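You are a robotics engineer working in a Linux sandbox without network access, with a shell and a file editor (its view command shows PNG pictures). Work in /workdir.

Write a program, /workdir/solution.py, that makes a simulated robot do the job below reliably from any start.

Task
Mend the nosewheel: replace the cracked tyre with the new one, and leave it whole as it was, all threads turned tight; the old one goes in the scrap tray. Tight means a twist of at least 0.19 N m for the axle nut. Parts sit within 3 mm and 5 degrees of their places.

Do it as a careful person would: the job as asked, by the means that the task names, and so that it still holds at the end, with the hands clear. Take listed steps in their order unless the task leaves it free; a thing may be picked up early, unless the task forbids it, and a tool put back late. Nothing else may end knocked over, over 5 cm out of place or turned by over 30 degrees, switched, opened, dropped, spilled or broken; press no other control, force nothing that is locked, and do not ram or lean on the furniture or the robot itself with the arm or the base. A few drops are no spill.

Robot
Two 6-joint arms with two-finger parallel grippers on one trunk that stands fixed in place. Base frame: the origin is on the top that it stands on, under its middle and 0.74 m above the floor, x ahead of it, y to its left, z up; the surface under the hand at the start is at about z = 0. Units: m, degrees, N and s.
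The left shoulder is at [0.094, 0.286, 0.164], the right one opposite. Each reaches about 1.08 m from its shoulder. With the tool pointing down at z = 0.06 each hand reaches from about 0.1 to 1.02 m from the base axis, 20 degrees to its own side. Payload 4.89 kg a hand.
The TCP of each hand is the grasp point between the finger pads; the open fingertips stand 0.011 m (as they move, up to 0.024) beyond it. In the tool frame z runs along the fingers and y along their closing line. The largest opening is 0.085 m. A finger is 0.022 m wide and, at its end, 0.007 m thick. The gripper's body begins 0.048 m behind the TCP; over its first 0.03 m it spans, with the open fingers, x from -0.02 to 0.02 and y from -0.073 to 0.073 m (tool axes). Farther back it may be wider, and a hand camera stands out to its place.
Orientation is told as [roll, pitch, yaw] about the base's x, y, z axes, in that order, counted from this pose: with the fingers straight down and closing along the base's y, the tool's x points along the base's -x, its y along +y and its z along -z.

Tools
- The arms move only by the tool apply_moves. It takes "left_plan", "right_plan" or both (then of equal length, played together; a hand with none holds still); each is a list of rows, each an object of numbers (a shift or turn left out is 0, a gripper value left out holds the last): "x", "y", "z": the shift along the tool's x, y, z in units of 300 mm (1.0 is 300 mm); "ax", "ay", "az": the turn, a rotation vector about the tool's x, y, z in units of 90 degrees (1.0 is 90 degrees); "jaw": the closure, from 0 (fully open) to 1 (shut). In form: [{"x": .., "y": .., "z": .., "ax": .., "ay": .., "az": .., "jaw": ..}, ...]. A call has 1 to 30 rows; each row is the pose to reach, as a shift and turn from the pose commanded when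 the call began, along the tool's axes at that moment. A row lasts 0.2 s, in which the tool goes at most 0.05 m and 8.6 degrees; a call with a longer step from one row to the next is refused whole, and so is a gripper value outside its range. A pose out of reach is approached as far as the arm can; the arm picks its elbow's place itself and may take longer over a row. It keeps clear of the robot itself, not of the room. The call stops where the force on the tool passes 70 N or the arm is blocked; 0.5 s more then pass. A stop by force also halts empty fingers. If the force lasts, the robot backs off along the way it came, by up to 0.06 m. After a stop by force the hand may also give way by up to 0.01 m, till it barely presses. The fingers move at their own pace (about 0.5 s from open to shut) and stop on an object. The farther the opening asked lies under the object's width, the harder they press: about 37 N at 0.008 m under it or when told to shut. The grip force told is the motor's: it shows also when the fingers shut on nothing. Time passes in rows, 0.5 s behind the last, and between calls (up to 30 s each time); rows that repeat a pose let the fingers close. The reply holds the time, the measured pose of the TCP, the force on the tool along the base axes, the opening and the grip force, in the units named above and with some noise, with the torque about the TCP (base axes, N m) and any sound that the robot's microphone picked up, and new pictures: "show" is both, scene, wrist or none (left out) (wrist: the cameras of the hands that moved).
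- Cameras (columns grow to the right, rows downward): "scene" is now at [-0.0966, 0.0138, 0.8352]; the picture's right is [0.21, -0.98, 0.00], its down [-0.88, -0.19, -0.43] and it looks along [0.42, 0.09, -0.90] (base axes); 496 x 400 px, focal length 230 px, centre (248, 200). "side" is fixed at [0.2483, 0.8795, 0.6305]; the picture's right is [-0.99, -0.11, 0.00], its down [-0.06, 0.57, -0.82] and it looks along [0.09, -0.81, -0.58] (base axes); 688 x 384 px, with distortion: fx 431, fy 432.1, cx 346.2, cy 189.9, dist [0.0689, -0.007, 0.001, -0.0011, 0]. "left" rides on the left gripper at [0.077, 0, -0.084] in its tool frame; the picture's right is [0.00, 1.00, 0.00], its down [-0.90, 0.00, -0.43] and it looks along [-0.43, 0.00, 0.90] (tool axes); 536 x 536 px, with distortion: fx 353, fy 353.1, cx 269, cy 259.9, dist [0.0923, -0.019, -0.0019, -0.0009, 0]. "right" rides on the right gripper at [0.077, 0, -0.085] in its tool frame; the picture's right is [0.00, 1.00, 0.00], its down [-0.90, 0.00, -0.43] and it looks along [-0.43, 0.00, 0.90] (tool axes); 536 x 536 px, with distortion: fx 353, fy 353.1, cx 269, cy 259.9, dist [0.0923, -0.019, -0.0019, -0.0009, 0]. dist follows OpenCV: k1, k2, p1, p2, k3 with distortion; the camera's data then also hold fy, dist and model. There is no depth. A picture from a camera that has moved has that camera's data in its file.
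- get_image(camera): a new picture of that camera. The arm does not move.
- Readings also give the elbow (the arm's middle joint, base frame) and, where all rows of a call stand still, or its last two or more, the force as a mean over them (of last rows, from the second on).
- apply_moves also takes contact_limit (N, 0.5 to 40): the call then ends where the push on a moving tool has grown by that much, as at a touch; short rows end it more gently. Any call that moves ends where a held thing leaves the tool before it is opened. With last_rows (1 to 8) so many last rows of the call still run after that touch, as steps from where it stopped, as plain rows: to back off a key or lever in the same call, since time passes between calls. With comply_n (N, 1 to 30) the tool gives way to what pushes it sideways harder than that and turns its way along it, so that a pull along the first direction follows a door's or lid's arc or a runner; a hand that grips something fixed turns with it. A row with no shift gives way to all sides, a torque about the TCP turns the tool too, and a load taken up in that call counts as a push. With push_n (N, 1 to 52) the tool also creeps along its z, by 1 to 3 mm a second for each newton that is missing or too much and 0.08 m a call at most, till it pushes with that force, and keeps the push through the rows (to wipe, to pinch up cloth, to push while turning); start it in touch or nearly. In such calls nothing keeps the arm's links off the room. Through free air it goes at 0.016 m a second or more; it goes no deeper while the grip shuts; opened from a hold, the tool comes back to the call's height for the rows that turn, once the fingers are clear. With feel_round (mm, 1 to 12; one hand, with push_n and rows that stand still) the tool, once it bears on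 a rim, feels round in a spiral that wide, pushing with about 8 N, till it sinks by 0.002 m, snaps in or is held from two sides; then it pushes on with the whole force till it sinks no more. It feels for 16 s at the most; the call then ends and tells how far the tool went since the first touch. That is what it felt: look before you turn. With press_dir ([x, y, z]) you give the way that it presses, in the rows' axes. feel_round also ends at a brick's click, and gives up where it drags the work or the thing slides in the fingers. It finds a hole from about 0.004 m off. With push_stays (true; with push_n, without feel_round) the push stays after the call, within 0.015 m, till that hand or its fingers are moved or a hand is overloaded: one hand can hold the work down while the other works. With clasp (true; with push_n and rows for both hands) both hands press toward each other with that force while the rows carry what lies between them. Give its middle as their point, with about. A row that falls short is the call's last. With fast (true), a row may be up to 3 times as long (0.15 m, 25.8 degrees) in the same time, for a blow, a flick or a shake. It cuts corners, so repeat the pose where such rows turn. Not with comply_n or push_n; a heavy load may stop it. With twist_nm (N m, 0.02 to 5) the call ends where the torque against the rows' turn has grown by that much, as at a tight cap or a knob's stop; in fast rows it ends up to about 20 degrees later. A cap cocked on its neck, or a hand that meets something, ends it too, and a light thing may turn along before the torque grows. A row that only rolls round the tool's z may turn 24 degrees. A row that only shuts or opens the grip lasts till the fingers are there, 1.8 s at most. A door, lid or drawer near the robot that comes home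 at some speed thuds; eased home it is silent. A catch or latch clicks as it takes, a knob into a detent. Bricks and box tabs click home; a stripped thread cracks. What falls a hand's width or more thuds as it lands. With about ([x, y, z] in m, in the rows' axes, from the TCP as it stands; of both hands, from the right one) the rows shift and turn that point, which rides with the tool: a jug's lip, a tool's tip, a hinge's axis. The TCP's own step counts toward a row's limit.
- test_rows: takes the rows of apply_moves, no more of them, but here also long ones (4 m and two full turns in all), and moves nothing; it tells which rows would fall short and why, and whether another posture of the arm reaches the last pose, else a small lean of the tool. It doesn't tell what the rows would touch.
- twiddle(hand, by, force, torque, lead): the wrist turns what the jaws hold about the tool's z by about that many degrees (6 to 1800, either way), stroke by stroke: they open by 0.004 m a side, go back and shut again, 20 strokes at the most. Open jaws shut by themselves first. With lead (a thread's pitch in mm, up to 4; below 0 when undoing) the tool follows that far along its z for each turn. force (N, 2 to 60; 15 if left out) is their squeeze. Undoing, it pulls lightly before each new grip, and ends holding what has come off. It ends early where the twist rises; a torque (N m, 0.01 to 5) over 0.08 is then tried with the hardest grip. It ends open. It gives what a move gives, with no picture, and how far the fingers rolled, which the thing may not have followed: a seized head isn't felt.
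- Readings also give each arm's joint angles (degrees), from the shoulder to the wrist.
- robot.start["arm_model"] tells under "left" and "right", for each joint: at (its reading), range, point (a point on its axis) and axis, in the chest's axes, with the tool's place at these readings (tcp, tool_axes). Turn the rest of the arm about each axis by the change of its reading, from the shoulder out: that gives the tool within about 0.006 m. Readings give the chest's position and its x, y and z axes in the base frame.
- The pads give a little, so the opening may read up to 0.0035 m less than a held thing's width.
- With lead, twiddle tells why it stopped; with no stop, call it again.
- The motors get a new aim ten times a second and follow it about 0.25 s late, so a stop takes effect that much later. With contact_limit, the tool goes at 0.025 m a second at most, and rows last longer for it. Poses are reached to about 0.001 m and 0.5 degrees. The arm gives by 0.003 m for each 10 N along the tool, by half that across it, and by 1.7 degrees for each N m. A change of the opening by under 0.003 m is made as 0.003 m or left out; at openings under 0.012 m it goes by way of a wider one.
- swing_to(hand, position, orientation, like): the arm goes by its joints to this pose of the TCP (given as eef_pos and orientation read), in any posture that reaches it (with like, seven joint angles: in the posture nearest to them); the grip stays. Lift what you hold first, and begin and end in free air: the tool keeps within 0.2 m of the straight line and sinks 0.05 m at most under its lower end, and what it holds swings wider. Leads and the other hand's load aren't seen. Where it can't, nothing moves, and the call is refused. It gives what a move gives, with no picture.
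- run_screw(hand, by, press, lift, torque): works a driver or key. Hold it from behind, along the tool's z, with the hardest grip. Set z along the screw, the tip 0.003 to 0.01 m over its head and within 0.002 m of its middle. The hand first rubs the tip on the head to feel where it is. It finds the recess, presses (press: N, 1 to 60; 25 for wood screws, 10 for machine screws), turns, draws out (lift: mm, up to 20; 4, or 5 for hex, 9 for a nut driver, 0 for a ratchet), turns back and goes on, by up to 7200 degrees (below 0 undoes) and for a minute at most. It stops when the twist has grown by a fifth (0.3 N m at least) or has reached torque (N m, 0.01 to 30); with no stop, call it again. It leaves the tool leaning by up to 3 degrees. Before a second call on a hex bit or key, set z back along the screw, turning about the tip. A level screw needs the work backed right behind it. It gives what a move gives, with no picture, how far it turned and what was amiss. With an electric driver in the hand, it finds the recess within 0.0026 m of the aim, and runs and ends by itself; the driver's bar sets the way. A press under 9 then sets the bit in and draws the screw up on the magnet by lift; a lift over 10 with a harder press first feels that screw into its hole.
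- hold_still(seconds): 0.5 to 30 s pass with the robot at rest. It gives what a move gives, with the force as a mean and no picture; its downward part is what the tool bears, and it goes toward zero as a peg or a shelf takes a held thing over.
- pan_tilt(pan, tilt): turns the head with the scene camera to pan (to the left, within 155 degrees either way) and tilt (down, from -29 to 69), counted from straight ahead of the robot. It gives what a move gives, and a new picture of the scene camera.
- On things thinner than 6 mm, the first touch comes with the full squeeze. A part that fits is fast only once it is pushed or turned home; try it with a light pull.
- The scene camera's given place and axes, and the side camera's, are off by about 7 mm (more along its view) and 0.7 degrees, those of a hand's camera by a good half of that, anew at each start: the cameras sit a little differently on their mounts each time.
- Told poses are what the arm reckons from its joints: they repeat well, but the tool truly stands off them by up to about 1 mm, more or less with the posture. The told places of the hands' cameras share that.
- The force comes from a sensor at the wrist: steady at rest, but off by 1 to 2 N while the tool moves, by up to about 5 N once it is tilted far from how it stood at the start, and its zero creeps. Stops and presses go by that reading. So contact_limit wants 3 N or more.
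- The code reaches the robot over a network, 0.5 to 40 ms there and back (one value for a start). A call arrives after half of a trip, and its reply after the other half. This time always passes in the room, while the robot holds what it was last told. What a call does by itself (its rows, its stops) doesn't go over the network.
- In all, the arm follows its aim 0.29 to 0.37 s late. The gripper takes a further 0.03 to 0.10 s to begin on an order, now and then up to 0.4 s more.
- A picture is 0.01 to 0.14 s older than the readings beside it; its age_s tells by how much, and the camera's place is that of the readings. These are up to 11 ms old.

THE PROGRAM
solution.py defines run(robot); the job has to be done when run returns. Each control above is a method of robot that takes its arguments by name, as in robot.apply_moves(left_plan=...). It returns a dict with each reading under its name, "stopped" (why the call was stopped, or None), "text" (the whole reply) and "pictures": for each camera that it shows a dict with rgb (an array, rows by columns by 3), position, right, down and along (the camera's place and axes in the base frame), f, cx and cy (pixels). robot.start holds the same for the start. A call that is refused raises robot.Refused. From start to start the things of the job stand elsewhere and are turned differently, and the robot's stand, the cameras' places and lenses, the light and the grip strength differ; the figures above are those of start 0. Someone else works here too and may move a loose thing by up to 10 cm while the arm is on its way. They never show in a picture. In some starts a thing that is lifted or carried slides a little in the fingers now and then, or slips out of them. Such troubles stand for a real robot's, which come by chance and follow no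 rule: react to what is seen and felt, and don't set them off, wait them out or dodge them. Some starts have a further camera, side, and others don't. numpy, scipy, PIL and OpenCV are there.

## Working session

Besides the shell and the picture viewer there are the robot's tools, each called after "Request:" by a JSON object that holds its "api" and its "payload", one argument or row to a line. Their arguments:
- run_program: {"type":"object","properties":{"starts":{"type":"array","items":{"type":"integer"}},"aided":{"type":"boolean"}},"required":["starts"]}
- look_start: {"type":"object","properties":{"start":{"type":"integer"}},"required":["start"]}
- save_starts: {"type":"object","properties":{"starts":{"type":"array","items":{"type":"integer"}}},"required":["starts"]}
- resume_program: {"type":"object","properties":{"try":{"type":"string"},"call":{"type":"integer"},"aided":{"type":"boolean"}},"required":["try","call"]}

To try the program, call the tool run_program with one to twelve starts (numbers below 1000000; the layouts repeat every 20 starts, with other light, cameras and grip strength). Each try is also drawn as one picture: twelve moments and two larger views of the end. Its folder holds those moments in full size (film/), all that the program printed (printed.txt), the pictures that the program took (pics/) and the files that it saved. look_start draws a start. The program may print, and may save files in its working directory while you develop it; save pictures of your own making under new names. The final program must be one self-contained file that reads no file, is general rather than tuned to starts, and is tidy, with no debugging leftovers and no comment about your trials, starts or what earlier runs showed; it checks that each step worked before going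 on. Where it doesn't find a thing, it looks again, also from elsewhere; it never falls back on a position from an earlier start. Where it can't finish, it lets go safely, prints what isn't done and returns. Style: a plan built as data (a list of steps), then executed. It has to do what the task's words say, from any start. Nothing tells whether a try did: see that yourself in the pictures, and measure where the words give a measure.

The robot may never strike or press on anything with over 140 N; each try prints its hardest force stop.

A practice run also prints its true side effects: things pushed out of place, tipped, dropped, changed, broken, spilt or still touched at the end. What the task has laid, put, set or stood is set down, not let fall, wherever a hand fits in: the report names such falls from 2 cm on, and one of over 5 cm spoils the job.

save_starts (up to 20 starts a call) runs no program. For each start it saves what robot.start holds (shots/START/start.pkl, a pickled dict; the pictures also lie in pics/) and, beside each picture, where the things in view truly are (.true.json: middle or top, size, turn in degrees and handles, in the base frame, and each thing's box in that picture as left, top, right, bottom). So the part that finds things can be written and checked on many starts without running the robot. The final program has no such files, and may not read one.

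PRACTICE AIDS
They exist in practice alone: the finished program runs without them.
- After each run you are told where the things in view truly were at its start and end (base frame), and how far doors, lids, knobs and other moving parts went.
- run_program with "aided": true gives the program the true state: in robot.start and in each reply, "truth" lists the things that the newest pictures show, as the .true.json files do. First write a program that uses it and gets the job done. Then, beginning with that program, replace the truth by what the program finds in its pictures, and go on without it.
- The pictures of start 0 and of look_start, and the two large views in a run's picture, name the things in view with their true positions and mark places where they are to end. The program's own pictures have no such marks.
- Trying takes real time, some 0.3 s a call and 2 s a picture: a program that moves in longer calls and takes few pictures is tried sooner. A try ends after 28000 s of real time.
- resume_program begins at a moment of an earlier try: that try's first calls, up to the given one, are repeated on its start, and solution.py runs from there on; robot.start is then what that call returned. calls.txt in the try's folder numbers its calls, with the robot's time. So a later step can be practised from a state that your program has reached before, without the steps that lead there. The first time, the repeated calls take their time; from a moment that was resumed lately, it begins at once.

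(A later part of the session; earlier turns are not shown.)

View /tmp/m.png

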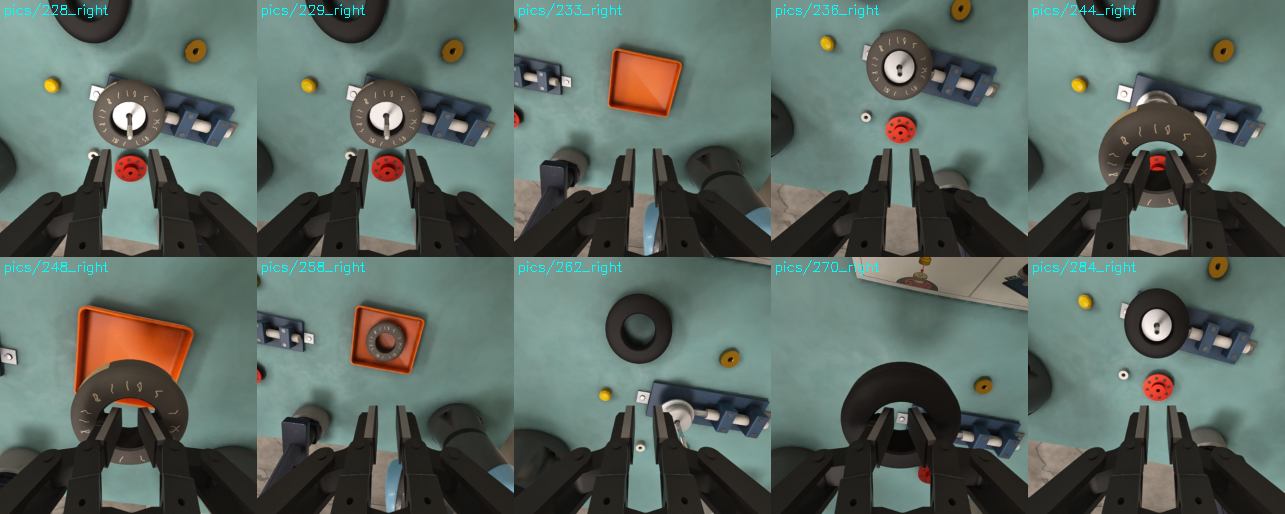

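```bash
cd /workdir; md5sum solution.py; wc -l solution.py; grep -n -i -E "truth|open\(|pickle|imwrite|start [0-9]|trial|debug" solution.py | head
```

```text
60ff5042af7ade89965d01d12354b486  solution.py
1211 solution.py
```

Request:
{"api": "run_program", "payload": {
  "starts": [3024,3025,3026,3027,3028,3029,3030,3031,3032,3033,3034,3035]
}}

```text
start 3024: the program ran to its end; ended at 612 s after 401 calls; force stops 0; side effects: none; picture: runs/037_start3024/film.png
truly, at the start (base frame, m): tyre middle [0.292, 0.189, 0.014], turned 9.0 degrees; outer rim middle [0.19, 0.13, 0.07], turned -90.0 degrees; axle nut middle [0.19, 0.13, 0.099], turned -90.0 degrees; axle cap middle [0.19, 0.13, 0.113], turned -90.0 degrees; cracked tyre middle [0.19, 0.13, 0.057], turned -90.0 degrees; scrap tray top [0.22, -0.22, 0.004], turned -90.0 degrees; leaflet middle [0.517, -0.069, 0.133], turned -81.0 degrees; duct tape middle [0.64, 0.58, 0.024], turned -78.0 degrees
truly, at the end (base frame, m): tyre middle [0.19, 0.13, 0.057], turned 14.0 degrees; outer rim middle [0.19, 0.13, 0.07], turned -90.0 degrees; axle nut middle [0.19, 0.13, 0.099], turned -118.0 degrees; axle cap middle [0.19, 0.131, 0.113], turned 104.0 degrees; cracked tyre middle [0.221, -0.22, 0.018], turned -88.0 degrees; scrap tray top [0.22, -0.219, 0.004], turned -90.0 degrees; scrap tray middle [0.22, -0.219, 0.015], turned -90.0 degrees; leaflet middle [0.517, -0.069, 0.133], turned -81.0 degrees
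The nosewheel is mended.

start 3025: the program ran to its end; ended at 683 s after 453 calls; force stops 0; side effects: none; picture: runs/037_start3025/film.png
truly, at the start (base frame, m): tyre middle [0.112, 0.262, 0.014], turned 124.0 degrees; outer rim middle [0.24, 0.23, 0.07], turned -90.0 degrees; axle nut middle [0.24, 0.23, 0.099], turned -90.0 degrees; axle cap middle [0.24, 0.23, 0.113], turned -90.0 degrees; cracked tyre middle [0.24, 0.23, 0.057], turned -90.0 degrees; scrap tray top [0.27, -0.12, 0.004], turned -90.0 degrees; leaflet middle [0.511, 0.25, 0.133], turned -93.0 degrees; duct tape middle [0.69, 0.68, 0.024], turned -78.0 degrees
truly, at the end (base frame, m): tyre middle [0.24, 0.23, 0.057], turned 128.0 degrees; outer rim middle [0.24, 0.23, 0.07], turned -163.0 degrees; axle nut middle [0.24, 0.23, 0.099], turned -11.0 degrees; axle cap middle [0.24, 0.23, 0.113], turned -73.0 degrees; cracked tyre middle [0.27, -0.121, 0.018], turned -89.0 degrees; scrap tray top [0.27, -0.12, 0.004], turned -90.0 degrees; scrap tray middle [0.27, -0.12, 0.015], turned -90.0 degrees
While trying to fit the outer rim: the outer rim does not go down the axle.
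While trying to screw the nut on tight: the fingers did not close on the nut.
The nosewheel is mended.

start 3026: the program ran to its end; ended at 591 s after 390 calls; force stops 0; side effects: none; picture: runs/037_start3026/film.png
truly, at the start (base frame, m): tyre middle [0.215, 0.325, 0.014], turned 142.0 degrees; outer rim middle [0.24, 0.18, 0.07], turned -90.0 degrees; axle nut middle [0.24, 0.18, 0.099], turned -90.0 degrees; axle cap middle [0.24, 0.18, 0.113], turned -90.0 degrees; cracked tyre middle [0.24, 0.18, 0.057], turned -90.0 degrees; scrap tray top [0.27, -0.17, 0.004], turned -90.0 degrees; leaflet middle [0.538, 0.014, 0.133], turned -93.0 degrees; duct tape middle [0.69, 0.63, 0.024], turned -78.0 degrees
truly, at the end (base frame, m): tyre middle [0.24, 0.18, 0.057], turned 135.0 degrees; outer rim middle [0.24, 0.18, 0.07], turned -135.0 degrees; axle nut middle [0.24, 0.18, 0.099], turned -31.0 degrees; axle cap middle [0.24, 0.18, 0.113], turned -60.0 degrees; cracked tyre middle [0.269, -0.172, 0.018], turned -95.0 degrees; scrap tray top [0.27, -0.17, 0.004], turned -90.0 degrees; scrap tray middle [0.27, -0.17, 0.015], turned -90.0 degrees
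The nosewheel is mended.

start 3027: the program ran to its end; ended at 603 s after 382 calls; force stops 0; side effects: none; picture: runs/037_start3027/film.png
truly, at the start (base frame, m): tyre middle [0.18, 0.288, 0.014], turned 14.0 degrees; outer rim middle [0.24, 0.08, 0.07], turned -90.0 degrees; axle nut middle [0.24, 0.08, 0.099], turned -90.0 degrees; axle cap middle [0.24, 0.08, 0.113], turned -90.0 degrees; cracked tyre middle [0.24, 0.08, 0.057], turned -90.0 degrees; scrap tray top [0.27, -0.27, 0.004], turned -90.0 degrees; leaflet middle [0.557, -0.115, 0.133], turned -102.0 degrees; duct tape middle [0.69, 0.53, 0.024], turned -78.0 degrees
truly, at the end (base frame, m): tyre middle [0.24, 0.08, 0.057], turned 16.0 degrees; outer rim middle [0.24, 0.08, 0.07], turned 153.0 degrees; axle spacer middle [0.24, 0.08, 0.089], turned -115.0 degrees; axle nut middle [0.24, 0.08, 0.099], turned -19.0 degrees; axle cap middle [0.24, 0.08, 0.113], turned -158.0 degrees; cracked tyre middle [0.271, -0.272, 0.018], turned -97.0 degrees; scrap tray top [0.27, -0.27, 0.004], turned -90.0 degrees; scrap tray middle [0.27, -0.27, 0.015], turned -90.0 degrees; leaflet middle [0.557, -0.115, 0.133], turned -102.0 degrees
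The nosewheel is mended.

start 3028: the program ran to its end; ended at 668 s after 432 calls; force stops 0; side effects: none; picture: runs/037_start3028/film.png
truly, at the start (base frame, m): tyre middle [0.276, 0.341, 0.014], turned 62.0 degrees; outer rim middle [0.24, 0.18, 0.07], turned -90.0 degrees; axle spacer middle [0.24, 0.18, 0.089], turned -90.0 degrees; axle nut middle [0.24, 0.18, 0.099], turned -90.0 degrees; axle cap middle [0.24, 0.18, 0.113], turned -90.0 degrees; cracked tyre middle [0.24, 0.18, 0.057], turned -90.0 degrees; scrap tray top [0.27, -0.17, 0.004], turned -90.0 degrees; leaflet middle [0.519, -0.007, 0.133], turned -77.0 degrees; duct tape middle [0.69, 0.63, 0.024], turned -78.0 degrees
truly, at the end (base frame, m): tyre middle [0.24, 0.18, 0.057], turned 57.0 degrees; outer rim middle [0.24, 0.18, 0.07], turned -30.0 degrees; axle spacer middle [0.24, 0.18, 0.089], turned 159.0 degrees; axle nut middle [0.24, 0.18, 0.099], turned 2.0 degrees; axle cap middle [0.24, 0.18, 0.113], turned -134.0 degrees; cracked tyre middle [0.27, -0.173, 0.018], turned -96.0 degrees; scrap tray top [0.27, -0.17, 0.004], turned -90.0 degrees; scrap tray middle [0.27, -0.17, 0.015], turned -90.0 degrees
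While trying to lift the spacer off: stopped in row 20 (right hand): the held thing left the tool; the commanded pose is now the measured one.
While trying to lift the spacer off: stopped in row 7 (right hand): the held thing left the tool; the commanded pose is now the measured one.
The nosewheel is mended.

start 3029: the program ran to its end; ended at 573 s after 385 calls; force stops 0; side effects: none; picture: runs/037_start3029/film.png
truly, at the start (base frame, m): tyre middle [0.372, 0.411, 0.014], turned -157.0 degrees; outer rim middle [0.19, 0.23, 0.07], turned -90.0 degrees; axle nut middle [0.19, 0.23, 0.099], turned -90.0 degrees; axle cap middle [0.19, 0.23, 0.113], turned -90.0 degrees; cracked tyre middle [0.19, 0.23, 0.057], turned -90.0 degrees; scrap tray top [0.22, -0.12, 0.004], turned -90.0 degrees; leaflet middle [0.478, 0.018, 0.133], turned -92.0 degrees
truly, at the end (base frame, m): tyre middle [0.19, 0.23, 0.057], turned -151.0 degrees; outer rim middle [0.19, 0.23, 0.07], turned -136.0 degrees; axle nut middle [0.19, 0.23, 0.099], turned -26.0 degrees; axle cap middle [0.19, 0.23, 0.113], turned -102.0 degrees; cracked tyre middle [0.221, -0.122, 0.018], turned -88.0 degrees; scrap tray top [0.22, -0.12, 0.004], turned -90.0 degrees
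The nosewheel is mended.

start 3030: the program ran to its end; ended at 668 s after 434 calls; force stops 0; side effects: none; picture: runs/037_start3030/film.png
truly, at the start (base frame, m): tyre middle [0.477, 0.29, 0.014], turned 143.0 degrees; outer rim middle [0.24, 0.18, 0.07], turned -90.0 degrees; axle spacer middle [0.24, 0.18, 0.089], turned -90.0 degrees; axle nut middle [0.24, 0.18, 0.099], turned -90.0 degrees; axle cap middle [0.24, 0.18, 0.113], turned -90.0 degrees; cracked tyre middle [0.24, 0.18, 0.057], turned -90.0 degrees; scrap tray top [0.27, -0.17, 0.004], turned -90.0 degrees; leaflet middle [0.526, -0.025, 0.133], turned -75.0 degrees; duct tape middle [0.69, 0.63, 0.024], turned -78.0 degrees; scrap tray middle [0.27, -0.17, 0.015], turned -90.0 degrees
truly, at the end (base frame, m): tyre middle [0.24, 0.18, 0.057], turned 58.0 degrees; outer rim middle [0.24, 0.18, 0.07], turned -75.0 degrees; axle spacer middle [0.24, 0.18, 0.089], turned -60.0 degrees; axle nut middle [0.24, 0.18, 0.099], turned 112.0 degrees; axle cap middle [0.24, 0.18, 0.113], turned -60.0 degrees; cracked tyre middle [0.27, -0.174, 0.018], turned -95.0 degrees; scrap tray top [0.27, -0.17, 0.004], turned -90.0 degrees; scrap tray middle [0.27, -0.17, 0.015], turned -90.0 degrees
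While trying to screw the nut on tight: stopped in row 2 (right hand): the held thing left the tool; the commanded pose is now the measured one.
The nosewheel is mended.

start 3031: the program ran to its end; ended at 623 s after 400 calls; force stops 0; side effects: none; picture: runs/037_start3031/film.png
truly, at the start (base frame, m): tyre middle [0.353, 0.258, 0.014], turned 9.0 degrees; outer rim middle [0.24, 0.08, 0.07], turned -90.0 degrees; axle nut middle [0.24, 0.08, 0.099], turned -90.0 degrees; axle cap middle [0.24, 0.08, 0.113], turned -90.0 degrees; cracked tyre middle [0.24, 0.08, 0.057], turned -90.0 degrees; scrap tray top [0.27, -0.27, 0.004], turned -90.0 degrees; leaflet middle [0.534, -0.094, 0.133], turned -96.0 degrees; scrap tray middle [0.27, -0.27, 0.015], turned -90.0 degrees
truly, at the end (base frame, m): tyre middle [0.24, 0.08, 0.057], turned 7.0 degrees; outer rim middle [0.24, 0.08, 0.07], turned -107.0 degrees; axle spacer middle [0.24, 0.08, 0.089], turned -165.0 degrees; axle nut middle [0.24, 0.08, 0.099], turned -26.0 degrees; axle cap middle [0.24, 0.08, 0.113], turned -66.0 degrees; cracked tyre middle [0.272, -0.271, 0.018], turned -97.0 degrees; scrap tray top [0.27, -0.27, 0.004], turned -90.0 degrees; scrap tray middle [0.27, -0.27, 0.015], turned -90.0 degrees; leaflet middle [0.534, -0.094, 0.133], turned -96.0 degrees
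While trying to press the cap on: the fingers did not close on the cap.
The nosewheel is mended.

start 3032: the program ran to its end; ended at 619 s after 428 calls; force stops 0; side effects: none; picture: runs/037_start3032/film.png
truly, at the start (base frame, m): tyre middle [0.141, 0.267, 0.014], turned 50.0 degrees; outer rim middle [0.14, 0.13, 0.07], turned -90.0 degrees; axle spacer middle [0.14, 0.13, 0.089], turned -90.0 degrees; axle nut middle [0.14, 0.13, 0.099], turned -90.0 degrees; axle cap middle [0.14, 0.13, 0.113], turned -90.0 degrees; cracked tyre middle [0.14, 0.13, 0.057], turned -90.0 degrees; scrap tray top [0.17, -0.22, 0.004], turned -90.0 degrees; leaflet middle [0.451, 0.125, 0.133], turned -93.0 degrees; duct tape middle [0.59, 0.58, 0.024], turned -78.0 degrees
truly, at the end (base frame, m): tyre middle [0.14, 0.13, 0.057], turned 45.0 degrees; outer rim middle [0.14, 0.13, 0.07], turned -79.0 degrees; axle spacer middle [0.14, 0.13, 0.089], turned -75.0 degrees; axle nut middle [0.14, 0.13, 0.099], turned -75.0 degrees; axle cap middle [0.14, 0.13, 0.113], turned -89.0 degrees; cracked tyre middle [0.175, -0.219, 0.018], turned -13.0 degrees; scrap tray top [0.173, -0.221, 0.004], turned -90.0 degrees
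The nosewheel is mended.

start 3033: the program ran to its end; ended at 584 s after 383 calls; force stops 0; side effects: none; picture: runs/037_start3033/film.png
truly, at the start (base frame, m): tyre middle [0.35, 0.258, 0.014], turned -32.0 degrees; outer rim middle [0.24, 0.18, 0.07], turned -90.0 degrees; axle spacer middle [0.24, 0.18, 0.089], turned -90.0 degrees; axle nut middle [0.24, 0.18, 0.099], turned -90.0 degrees; axle cap middle [0.24, 0.18, 0.113], turned -90.0 degrees; cracked tyre middle [0.24, 0.18, 0.057], turned -90.0 degrees; scrap tray top [0.27, -0.17, 0.004], turned -90.0 degrees; leaflet middle [0.546, 0.124, 0.133], turned -89.0 degrees; scrap tray middle [0.27, -0.17, 0.015], turned -90.0 degrees; duct tape middle [0.69, 0.63, 0.024], turned -78.0 degrees
truly, at the end (base frame, m): tyre middle [0.24, 0.18, 0.057], turned -27.0 degrees; outer rim middle [0.24, 0.18, 0.07], turned -135.0 degrees; axle spacer middle [0.24, 0.18, 0.089], turned -75.0 degrees; axle nut middle [0.24, 0.18, 0.099], turned -28.0 degrees; axle cap middle [0.24, 0.18, 0.113], turned -76.0 degrees; cracked tyre middle [0.272, -0.17, 0.018], turned -95.0 degrees; scrap tray top [0.27, -0.17, 0.004], turned -90.0 degrees; scrap tray middle [0.27, -0.17, 0.015], turned -90.0 degrees
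The nosewheel is mended.

start 3034: the program ran to its end; ended at 626 s after 427 calls; force stops 0; side effects: none; picture: runs/037_start3034/film.png
truly, at the start (base frame, m): tyre middle [0.179, 0.266, 0.014], turned -2.0 degrees; outer rim middle [0.14, 0.13, 0.07], turned -90.0 degrees; axle nut middle [0.14, 0.13, 0.099], turned -90.0 degrees; axle cap middle [0.14, 0.13, 0.113], turned -90.0 degrees; cracked tyre middle [0.14, 0.13, 0.057], turned -90.0 degrees; scrap tray top [0.17, -0.22, 0.004], turned -90.0 degrees; duct tape middle [0.59, 0.58, 0.024], turned -78.0 degrees; leaflet middle [0.46, 0.075, 0.133], turned -83.0 degrees
truly, at the end (base frame, m): tyre middle [0.14, 0.13, 0.057], turned -3.0 degrees; outer rim middle [0.14, 0.13, 0.07], turned -90.0 degrees; axle nut middle [0.14, 0.13, 0.099], turned -42.0 degrees; axle cap middle [0.14, 0.13, 0.113], turned -88.0 degrees; cracked tyre middle [0.175, -0.217, 0.018], turned -12.0 degrees; scrap tray top [0.174, -0.221, 0.004], turned -90.0 degrees
The nosewheel is mended.

start 3035: the program ran to its end; ended at 614 s after 393 calls; force stops 0; side effects: none; picture: runs/037_start3035/film.png
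truly, at the start (base frame, m): tyre middle [0.274, 0.384, 0.014], turned 25.0 degrees; outer rim middle [0.24, 0.18, 0.07], turned -90.0 degrees; axle nut middle [0.24, 0.18, 0.099], turned -90.0 degrees; axle cap middle [0.24, 0.18, 0.113], turned -90.0 degrees; cracked tyre middle [0.24, 0.18, 0.057], turned -90.0 degrees; scrap tray top [0.27, -0.17, 0.004], turned -90.0 degrees; leaflet middle [0.561, 0.046, 0.133], turned -93.0 degrees
truly, at the end (base frame, m): tyre middle [0.24, 0.181, 0.057], turned 20.0 degrees; outer rim middle [0.24, 0.18, 0.07], turned 105.0 degrees; axle nut middle [0.24, 0.18, 0.099], turned -30.0 degrees; axle cap middle [0.24, 0.18, 0.113], turned -61.0 degrees; cracked tyre middle [0.27, -0.171, 0.018], turned -95.0 degrees; scrap tray top [0.27, -0.17, 0.004], turned -90.0 degrees; scrap tray middle [0.27, -0.17, 0.015], turned -90.0 degrees
The nosewheel is mended.
```

```bash
cd /workdir; md5sum solution.py; ls runs/037_start3025; echo; cat runs/037_start3025/printed.txt; echo; tail -n 70 runs/037_start3025/calls.txt | cut -c1-220; grep -n -i -E "TIGHT|twist" solution.py
```

```text
60ff5042af7ade89965d01d12354b486  solution.py
calls.txt
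film
film.png
pics
printed.txt
solution.py

While trying to fit the outer rim: the outer rim does not go down the axle.
While trying to screw the nut on tight: the fingers did not close on the nut.
The nosewheel is mended.

384 592.8 s apply_moves
385 593.8 s apply_moves
386 594.6 s apply_moves
387 601.5 s apply_moves
388 602.5 s apply_moves
389 603.3 s apply_moves
390 607.0 s apply_moves
391 608.0 s apply_moves
392 608.8 s apply_moves
393 611.9 s apply_moves
394 611.9 s test_rows
395 611.9 s test_rows
396 612.7 s apply_moves
397 613.6 s apply_moves
398 614.4 s apply_moves
399 615.4 s apply_moves
400 618.1 s apply_moves
401 619.0 s apply_moves
402 619.8 s apply_moves
403 620.6 s apply_moves
404 621.5 s apply_moves
405 622.3 s apply_moves
406 623.3 s apply_moves
407 624.6 s apply_moves
408 625.4 s apply_moves
409 625.4 s test_rows
410 626.4 s apply_moves
411 628.5 s apply_moves
412 631.2 s apply_moves
413 632.5 s apply_moves
414 633.7 s apply_moves
415 634.5 s apply_moves
416 634.5 s test_rows
417 636.2 s apply_moves
418 636.2 s get_image
419 636.3 s test_rows
420 637.9 s apply_moves
421 642.5 s apply_moves
422 645.0 s apply_moves
423 646.0 s apply_moves
424 647.2 s apply_moves
425 648.5 s apply_moves
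426 648.5 s test_rows
427 649.9 s apply_moves
428 651.5 s apply_moves
429 654.5 s apply_moves
430 655.7 s apply_moves
431 656.7 s apply_moves
432 657.9 s apply_moves
433 658.8 s apply_moves
434 658.8 s test_rows
435 660.0 s apply_moves
436 663.6 s apply_moves
437 664.8 s apply_moves
438 665.6 s apply_moves
439 666.5 s apply_moves
440 667.3 s apply_moves
441 668.1 s apply_moves
442 669.4 s apply_moves
443 670.2 s apply_moves
444 670.2 s test_rows
445 671.2 s apply_moves
446 672.7 s apply_moves
447 675.6 s apply_moves
448 676.8 s apply_moves
449 678.0 s apply_moves
450 679.2 s apply_moves
451 679.3 s test_rows
452 682.9 s apply_moves
453 682.9 s get_image
39:TWIST_AIM, TWIST_LEAST = 0.33, 0.25     # N m; both leave a margin over the 0.19 that the nut must hold
486:        """Runs one call. Returns whether it ended at the touch or twist that was asked for."""
1008:        """Takes the nut afresh at this yaw. Returns the twist that the wrist told while the hand was empty."""
1013:        idle_twist = arm.read("moment")[2]
1017:        return idle_twist
1041:            if arm.spin(low, lead=PITCH, pace=12.0, twist_nm=0.1):
1047:    def tighten(self):
1048:        """Turns the nut on in small steps till the wrist feels that it is tight."""
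1049:        arm, twist = self.arm, 0.0
1052:        arm.spin(arm.aim[5] - 60, pace=2.0, twist_nm=0.2)
1055:            twist = max(twist, arm.read("moment")[2] - zero)
1056:            if twist >= TWIST_AIM:
1058:        if twist < TWIST_LEAST:
1059:            raise Trouble("the nut is not tight")
1140:            self.tighten()
1199:    ("screw the nut on tight", Job.fit, NUT),
```

View /workdir/runs/037_start3025/film.png

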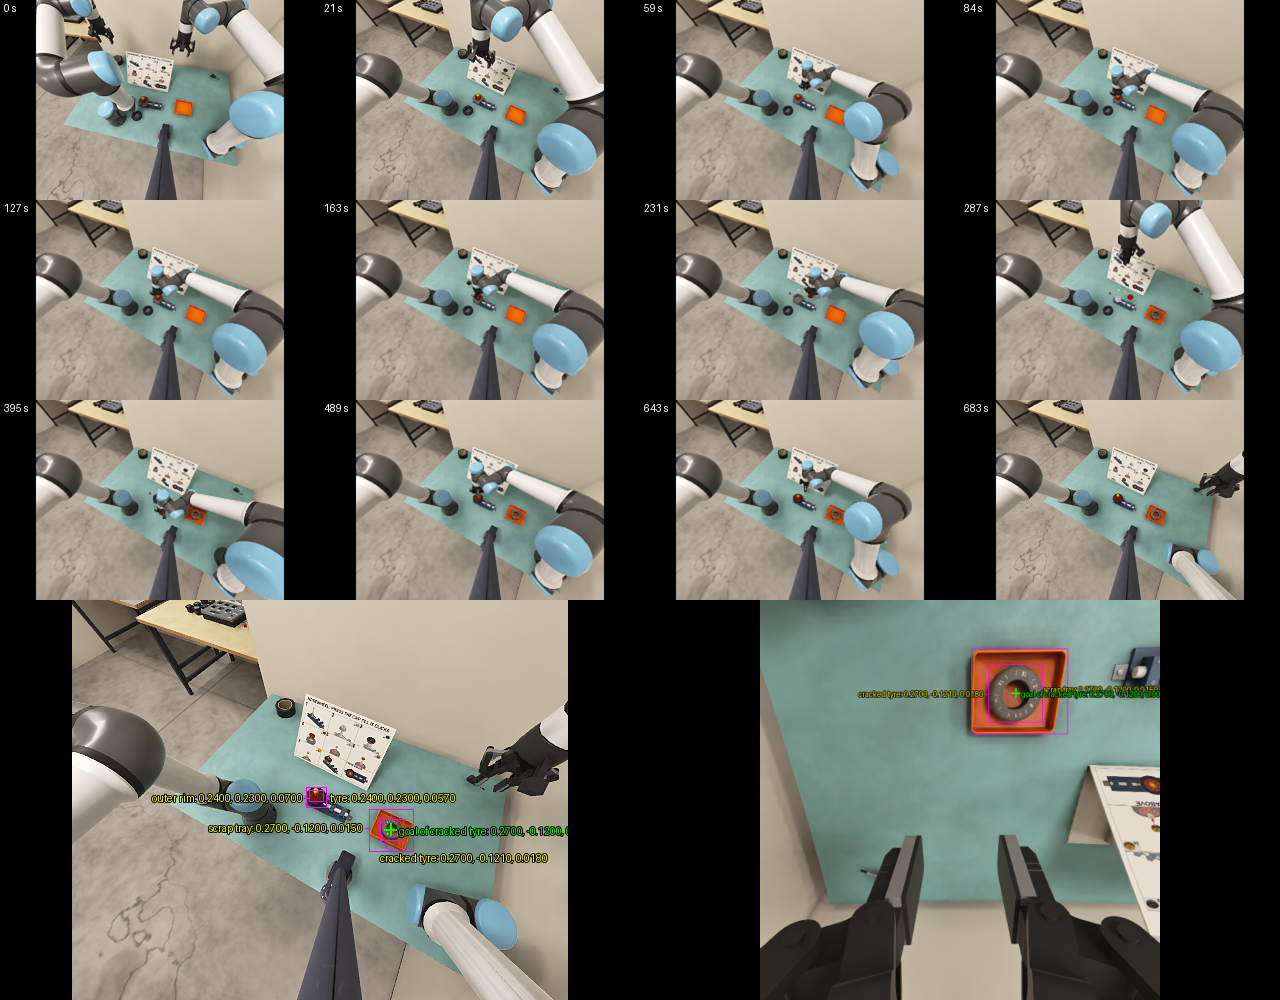

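View /workdir/runs/037_start3028/film.png

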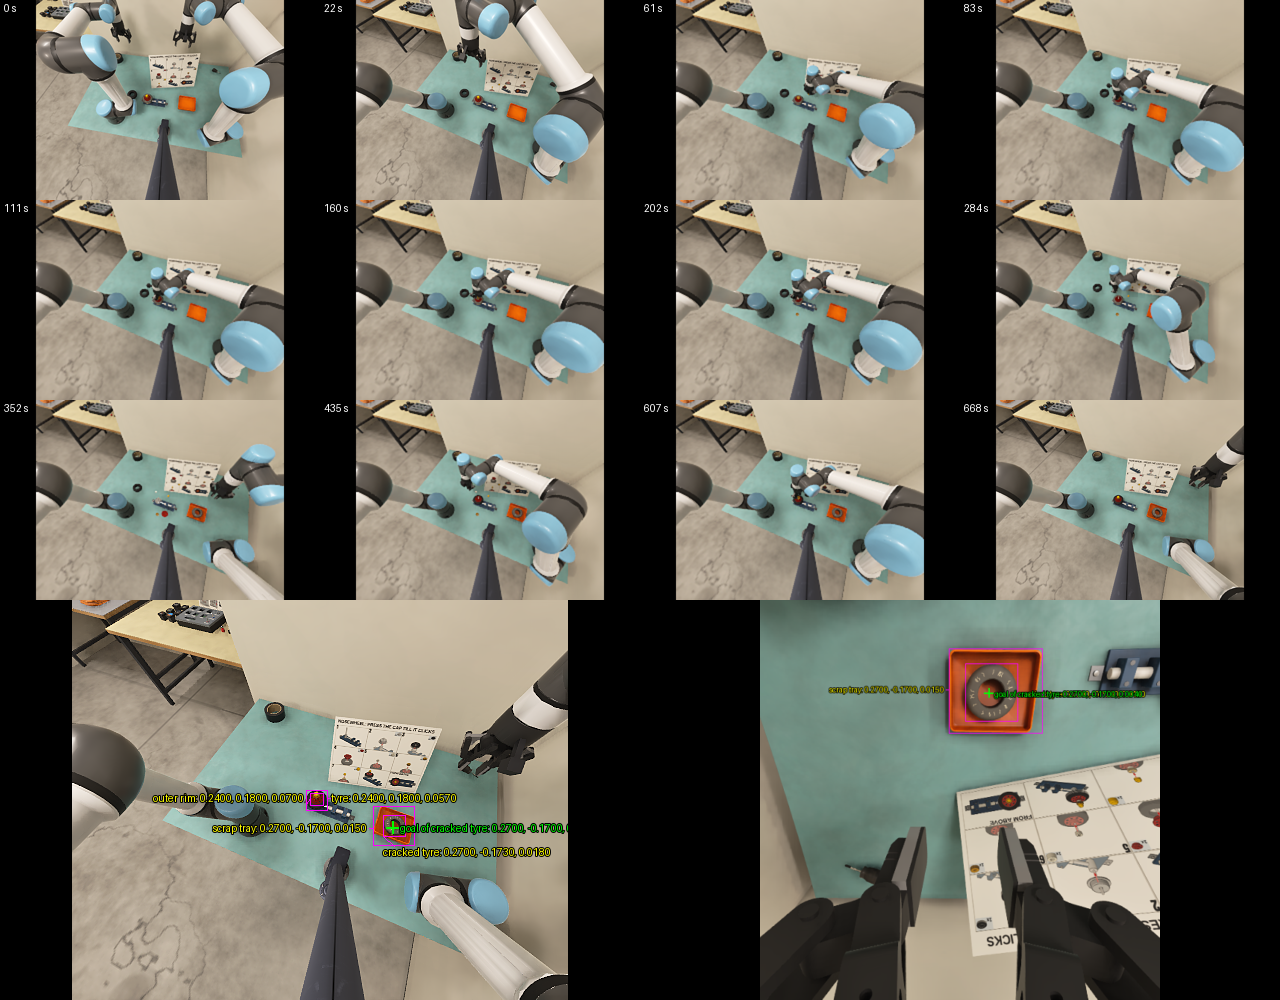

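View /workdir/runs/037_start3030/film.png

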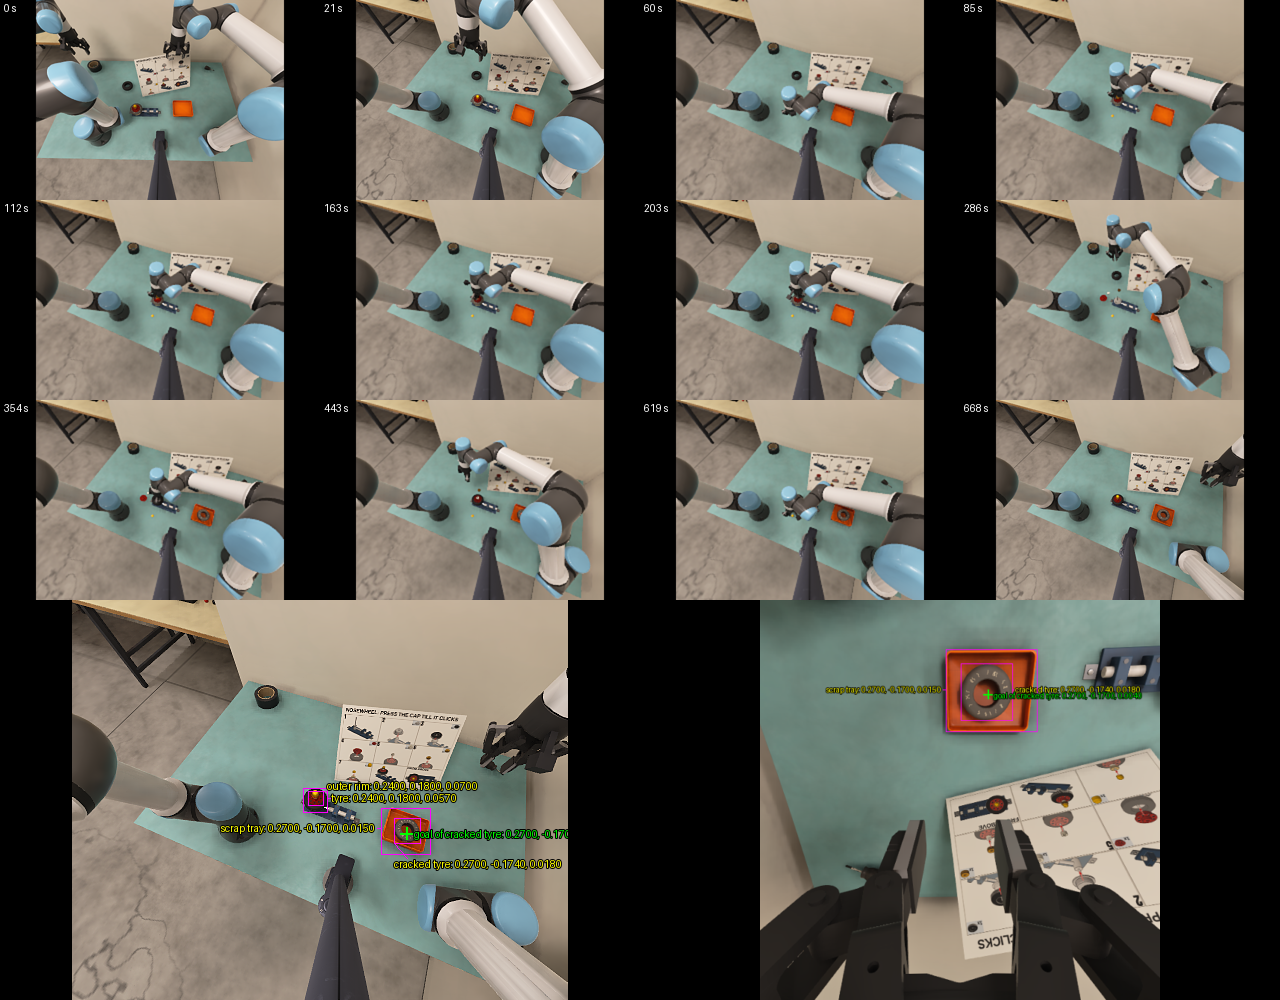

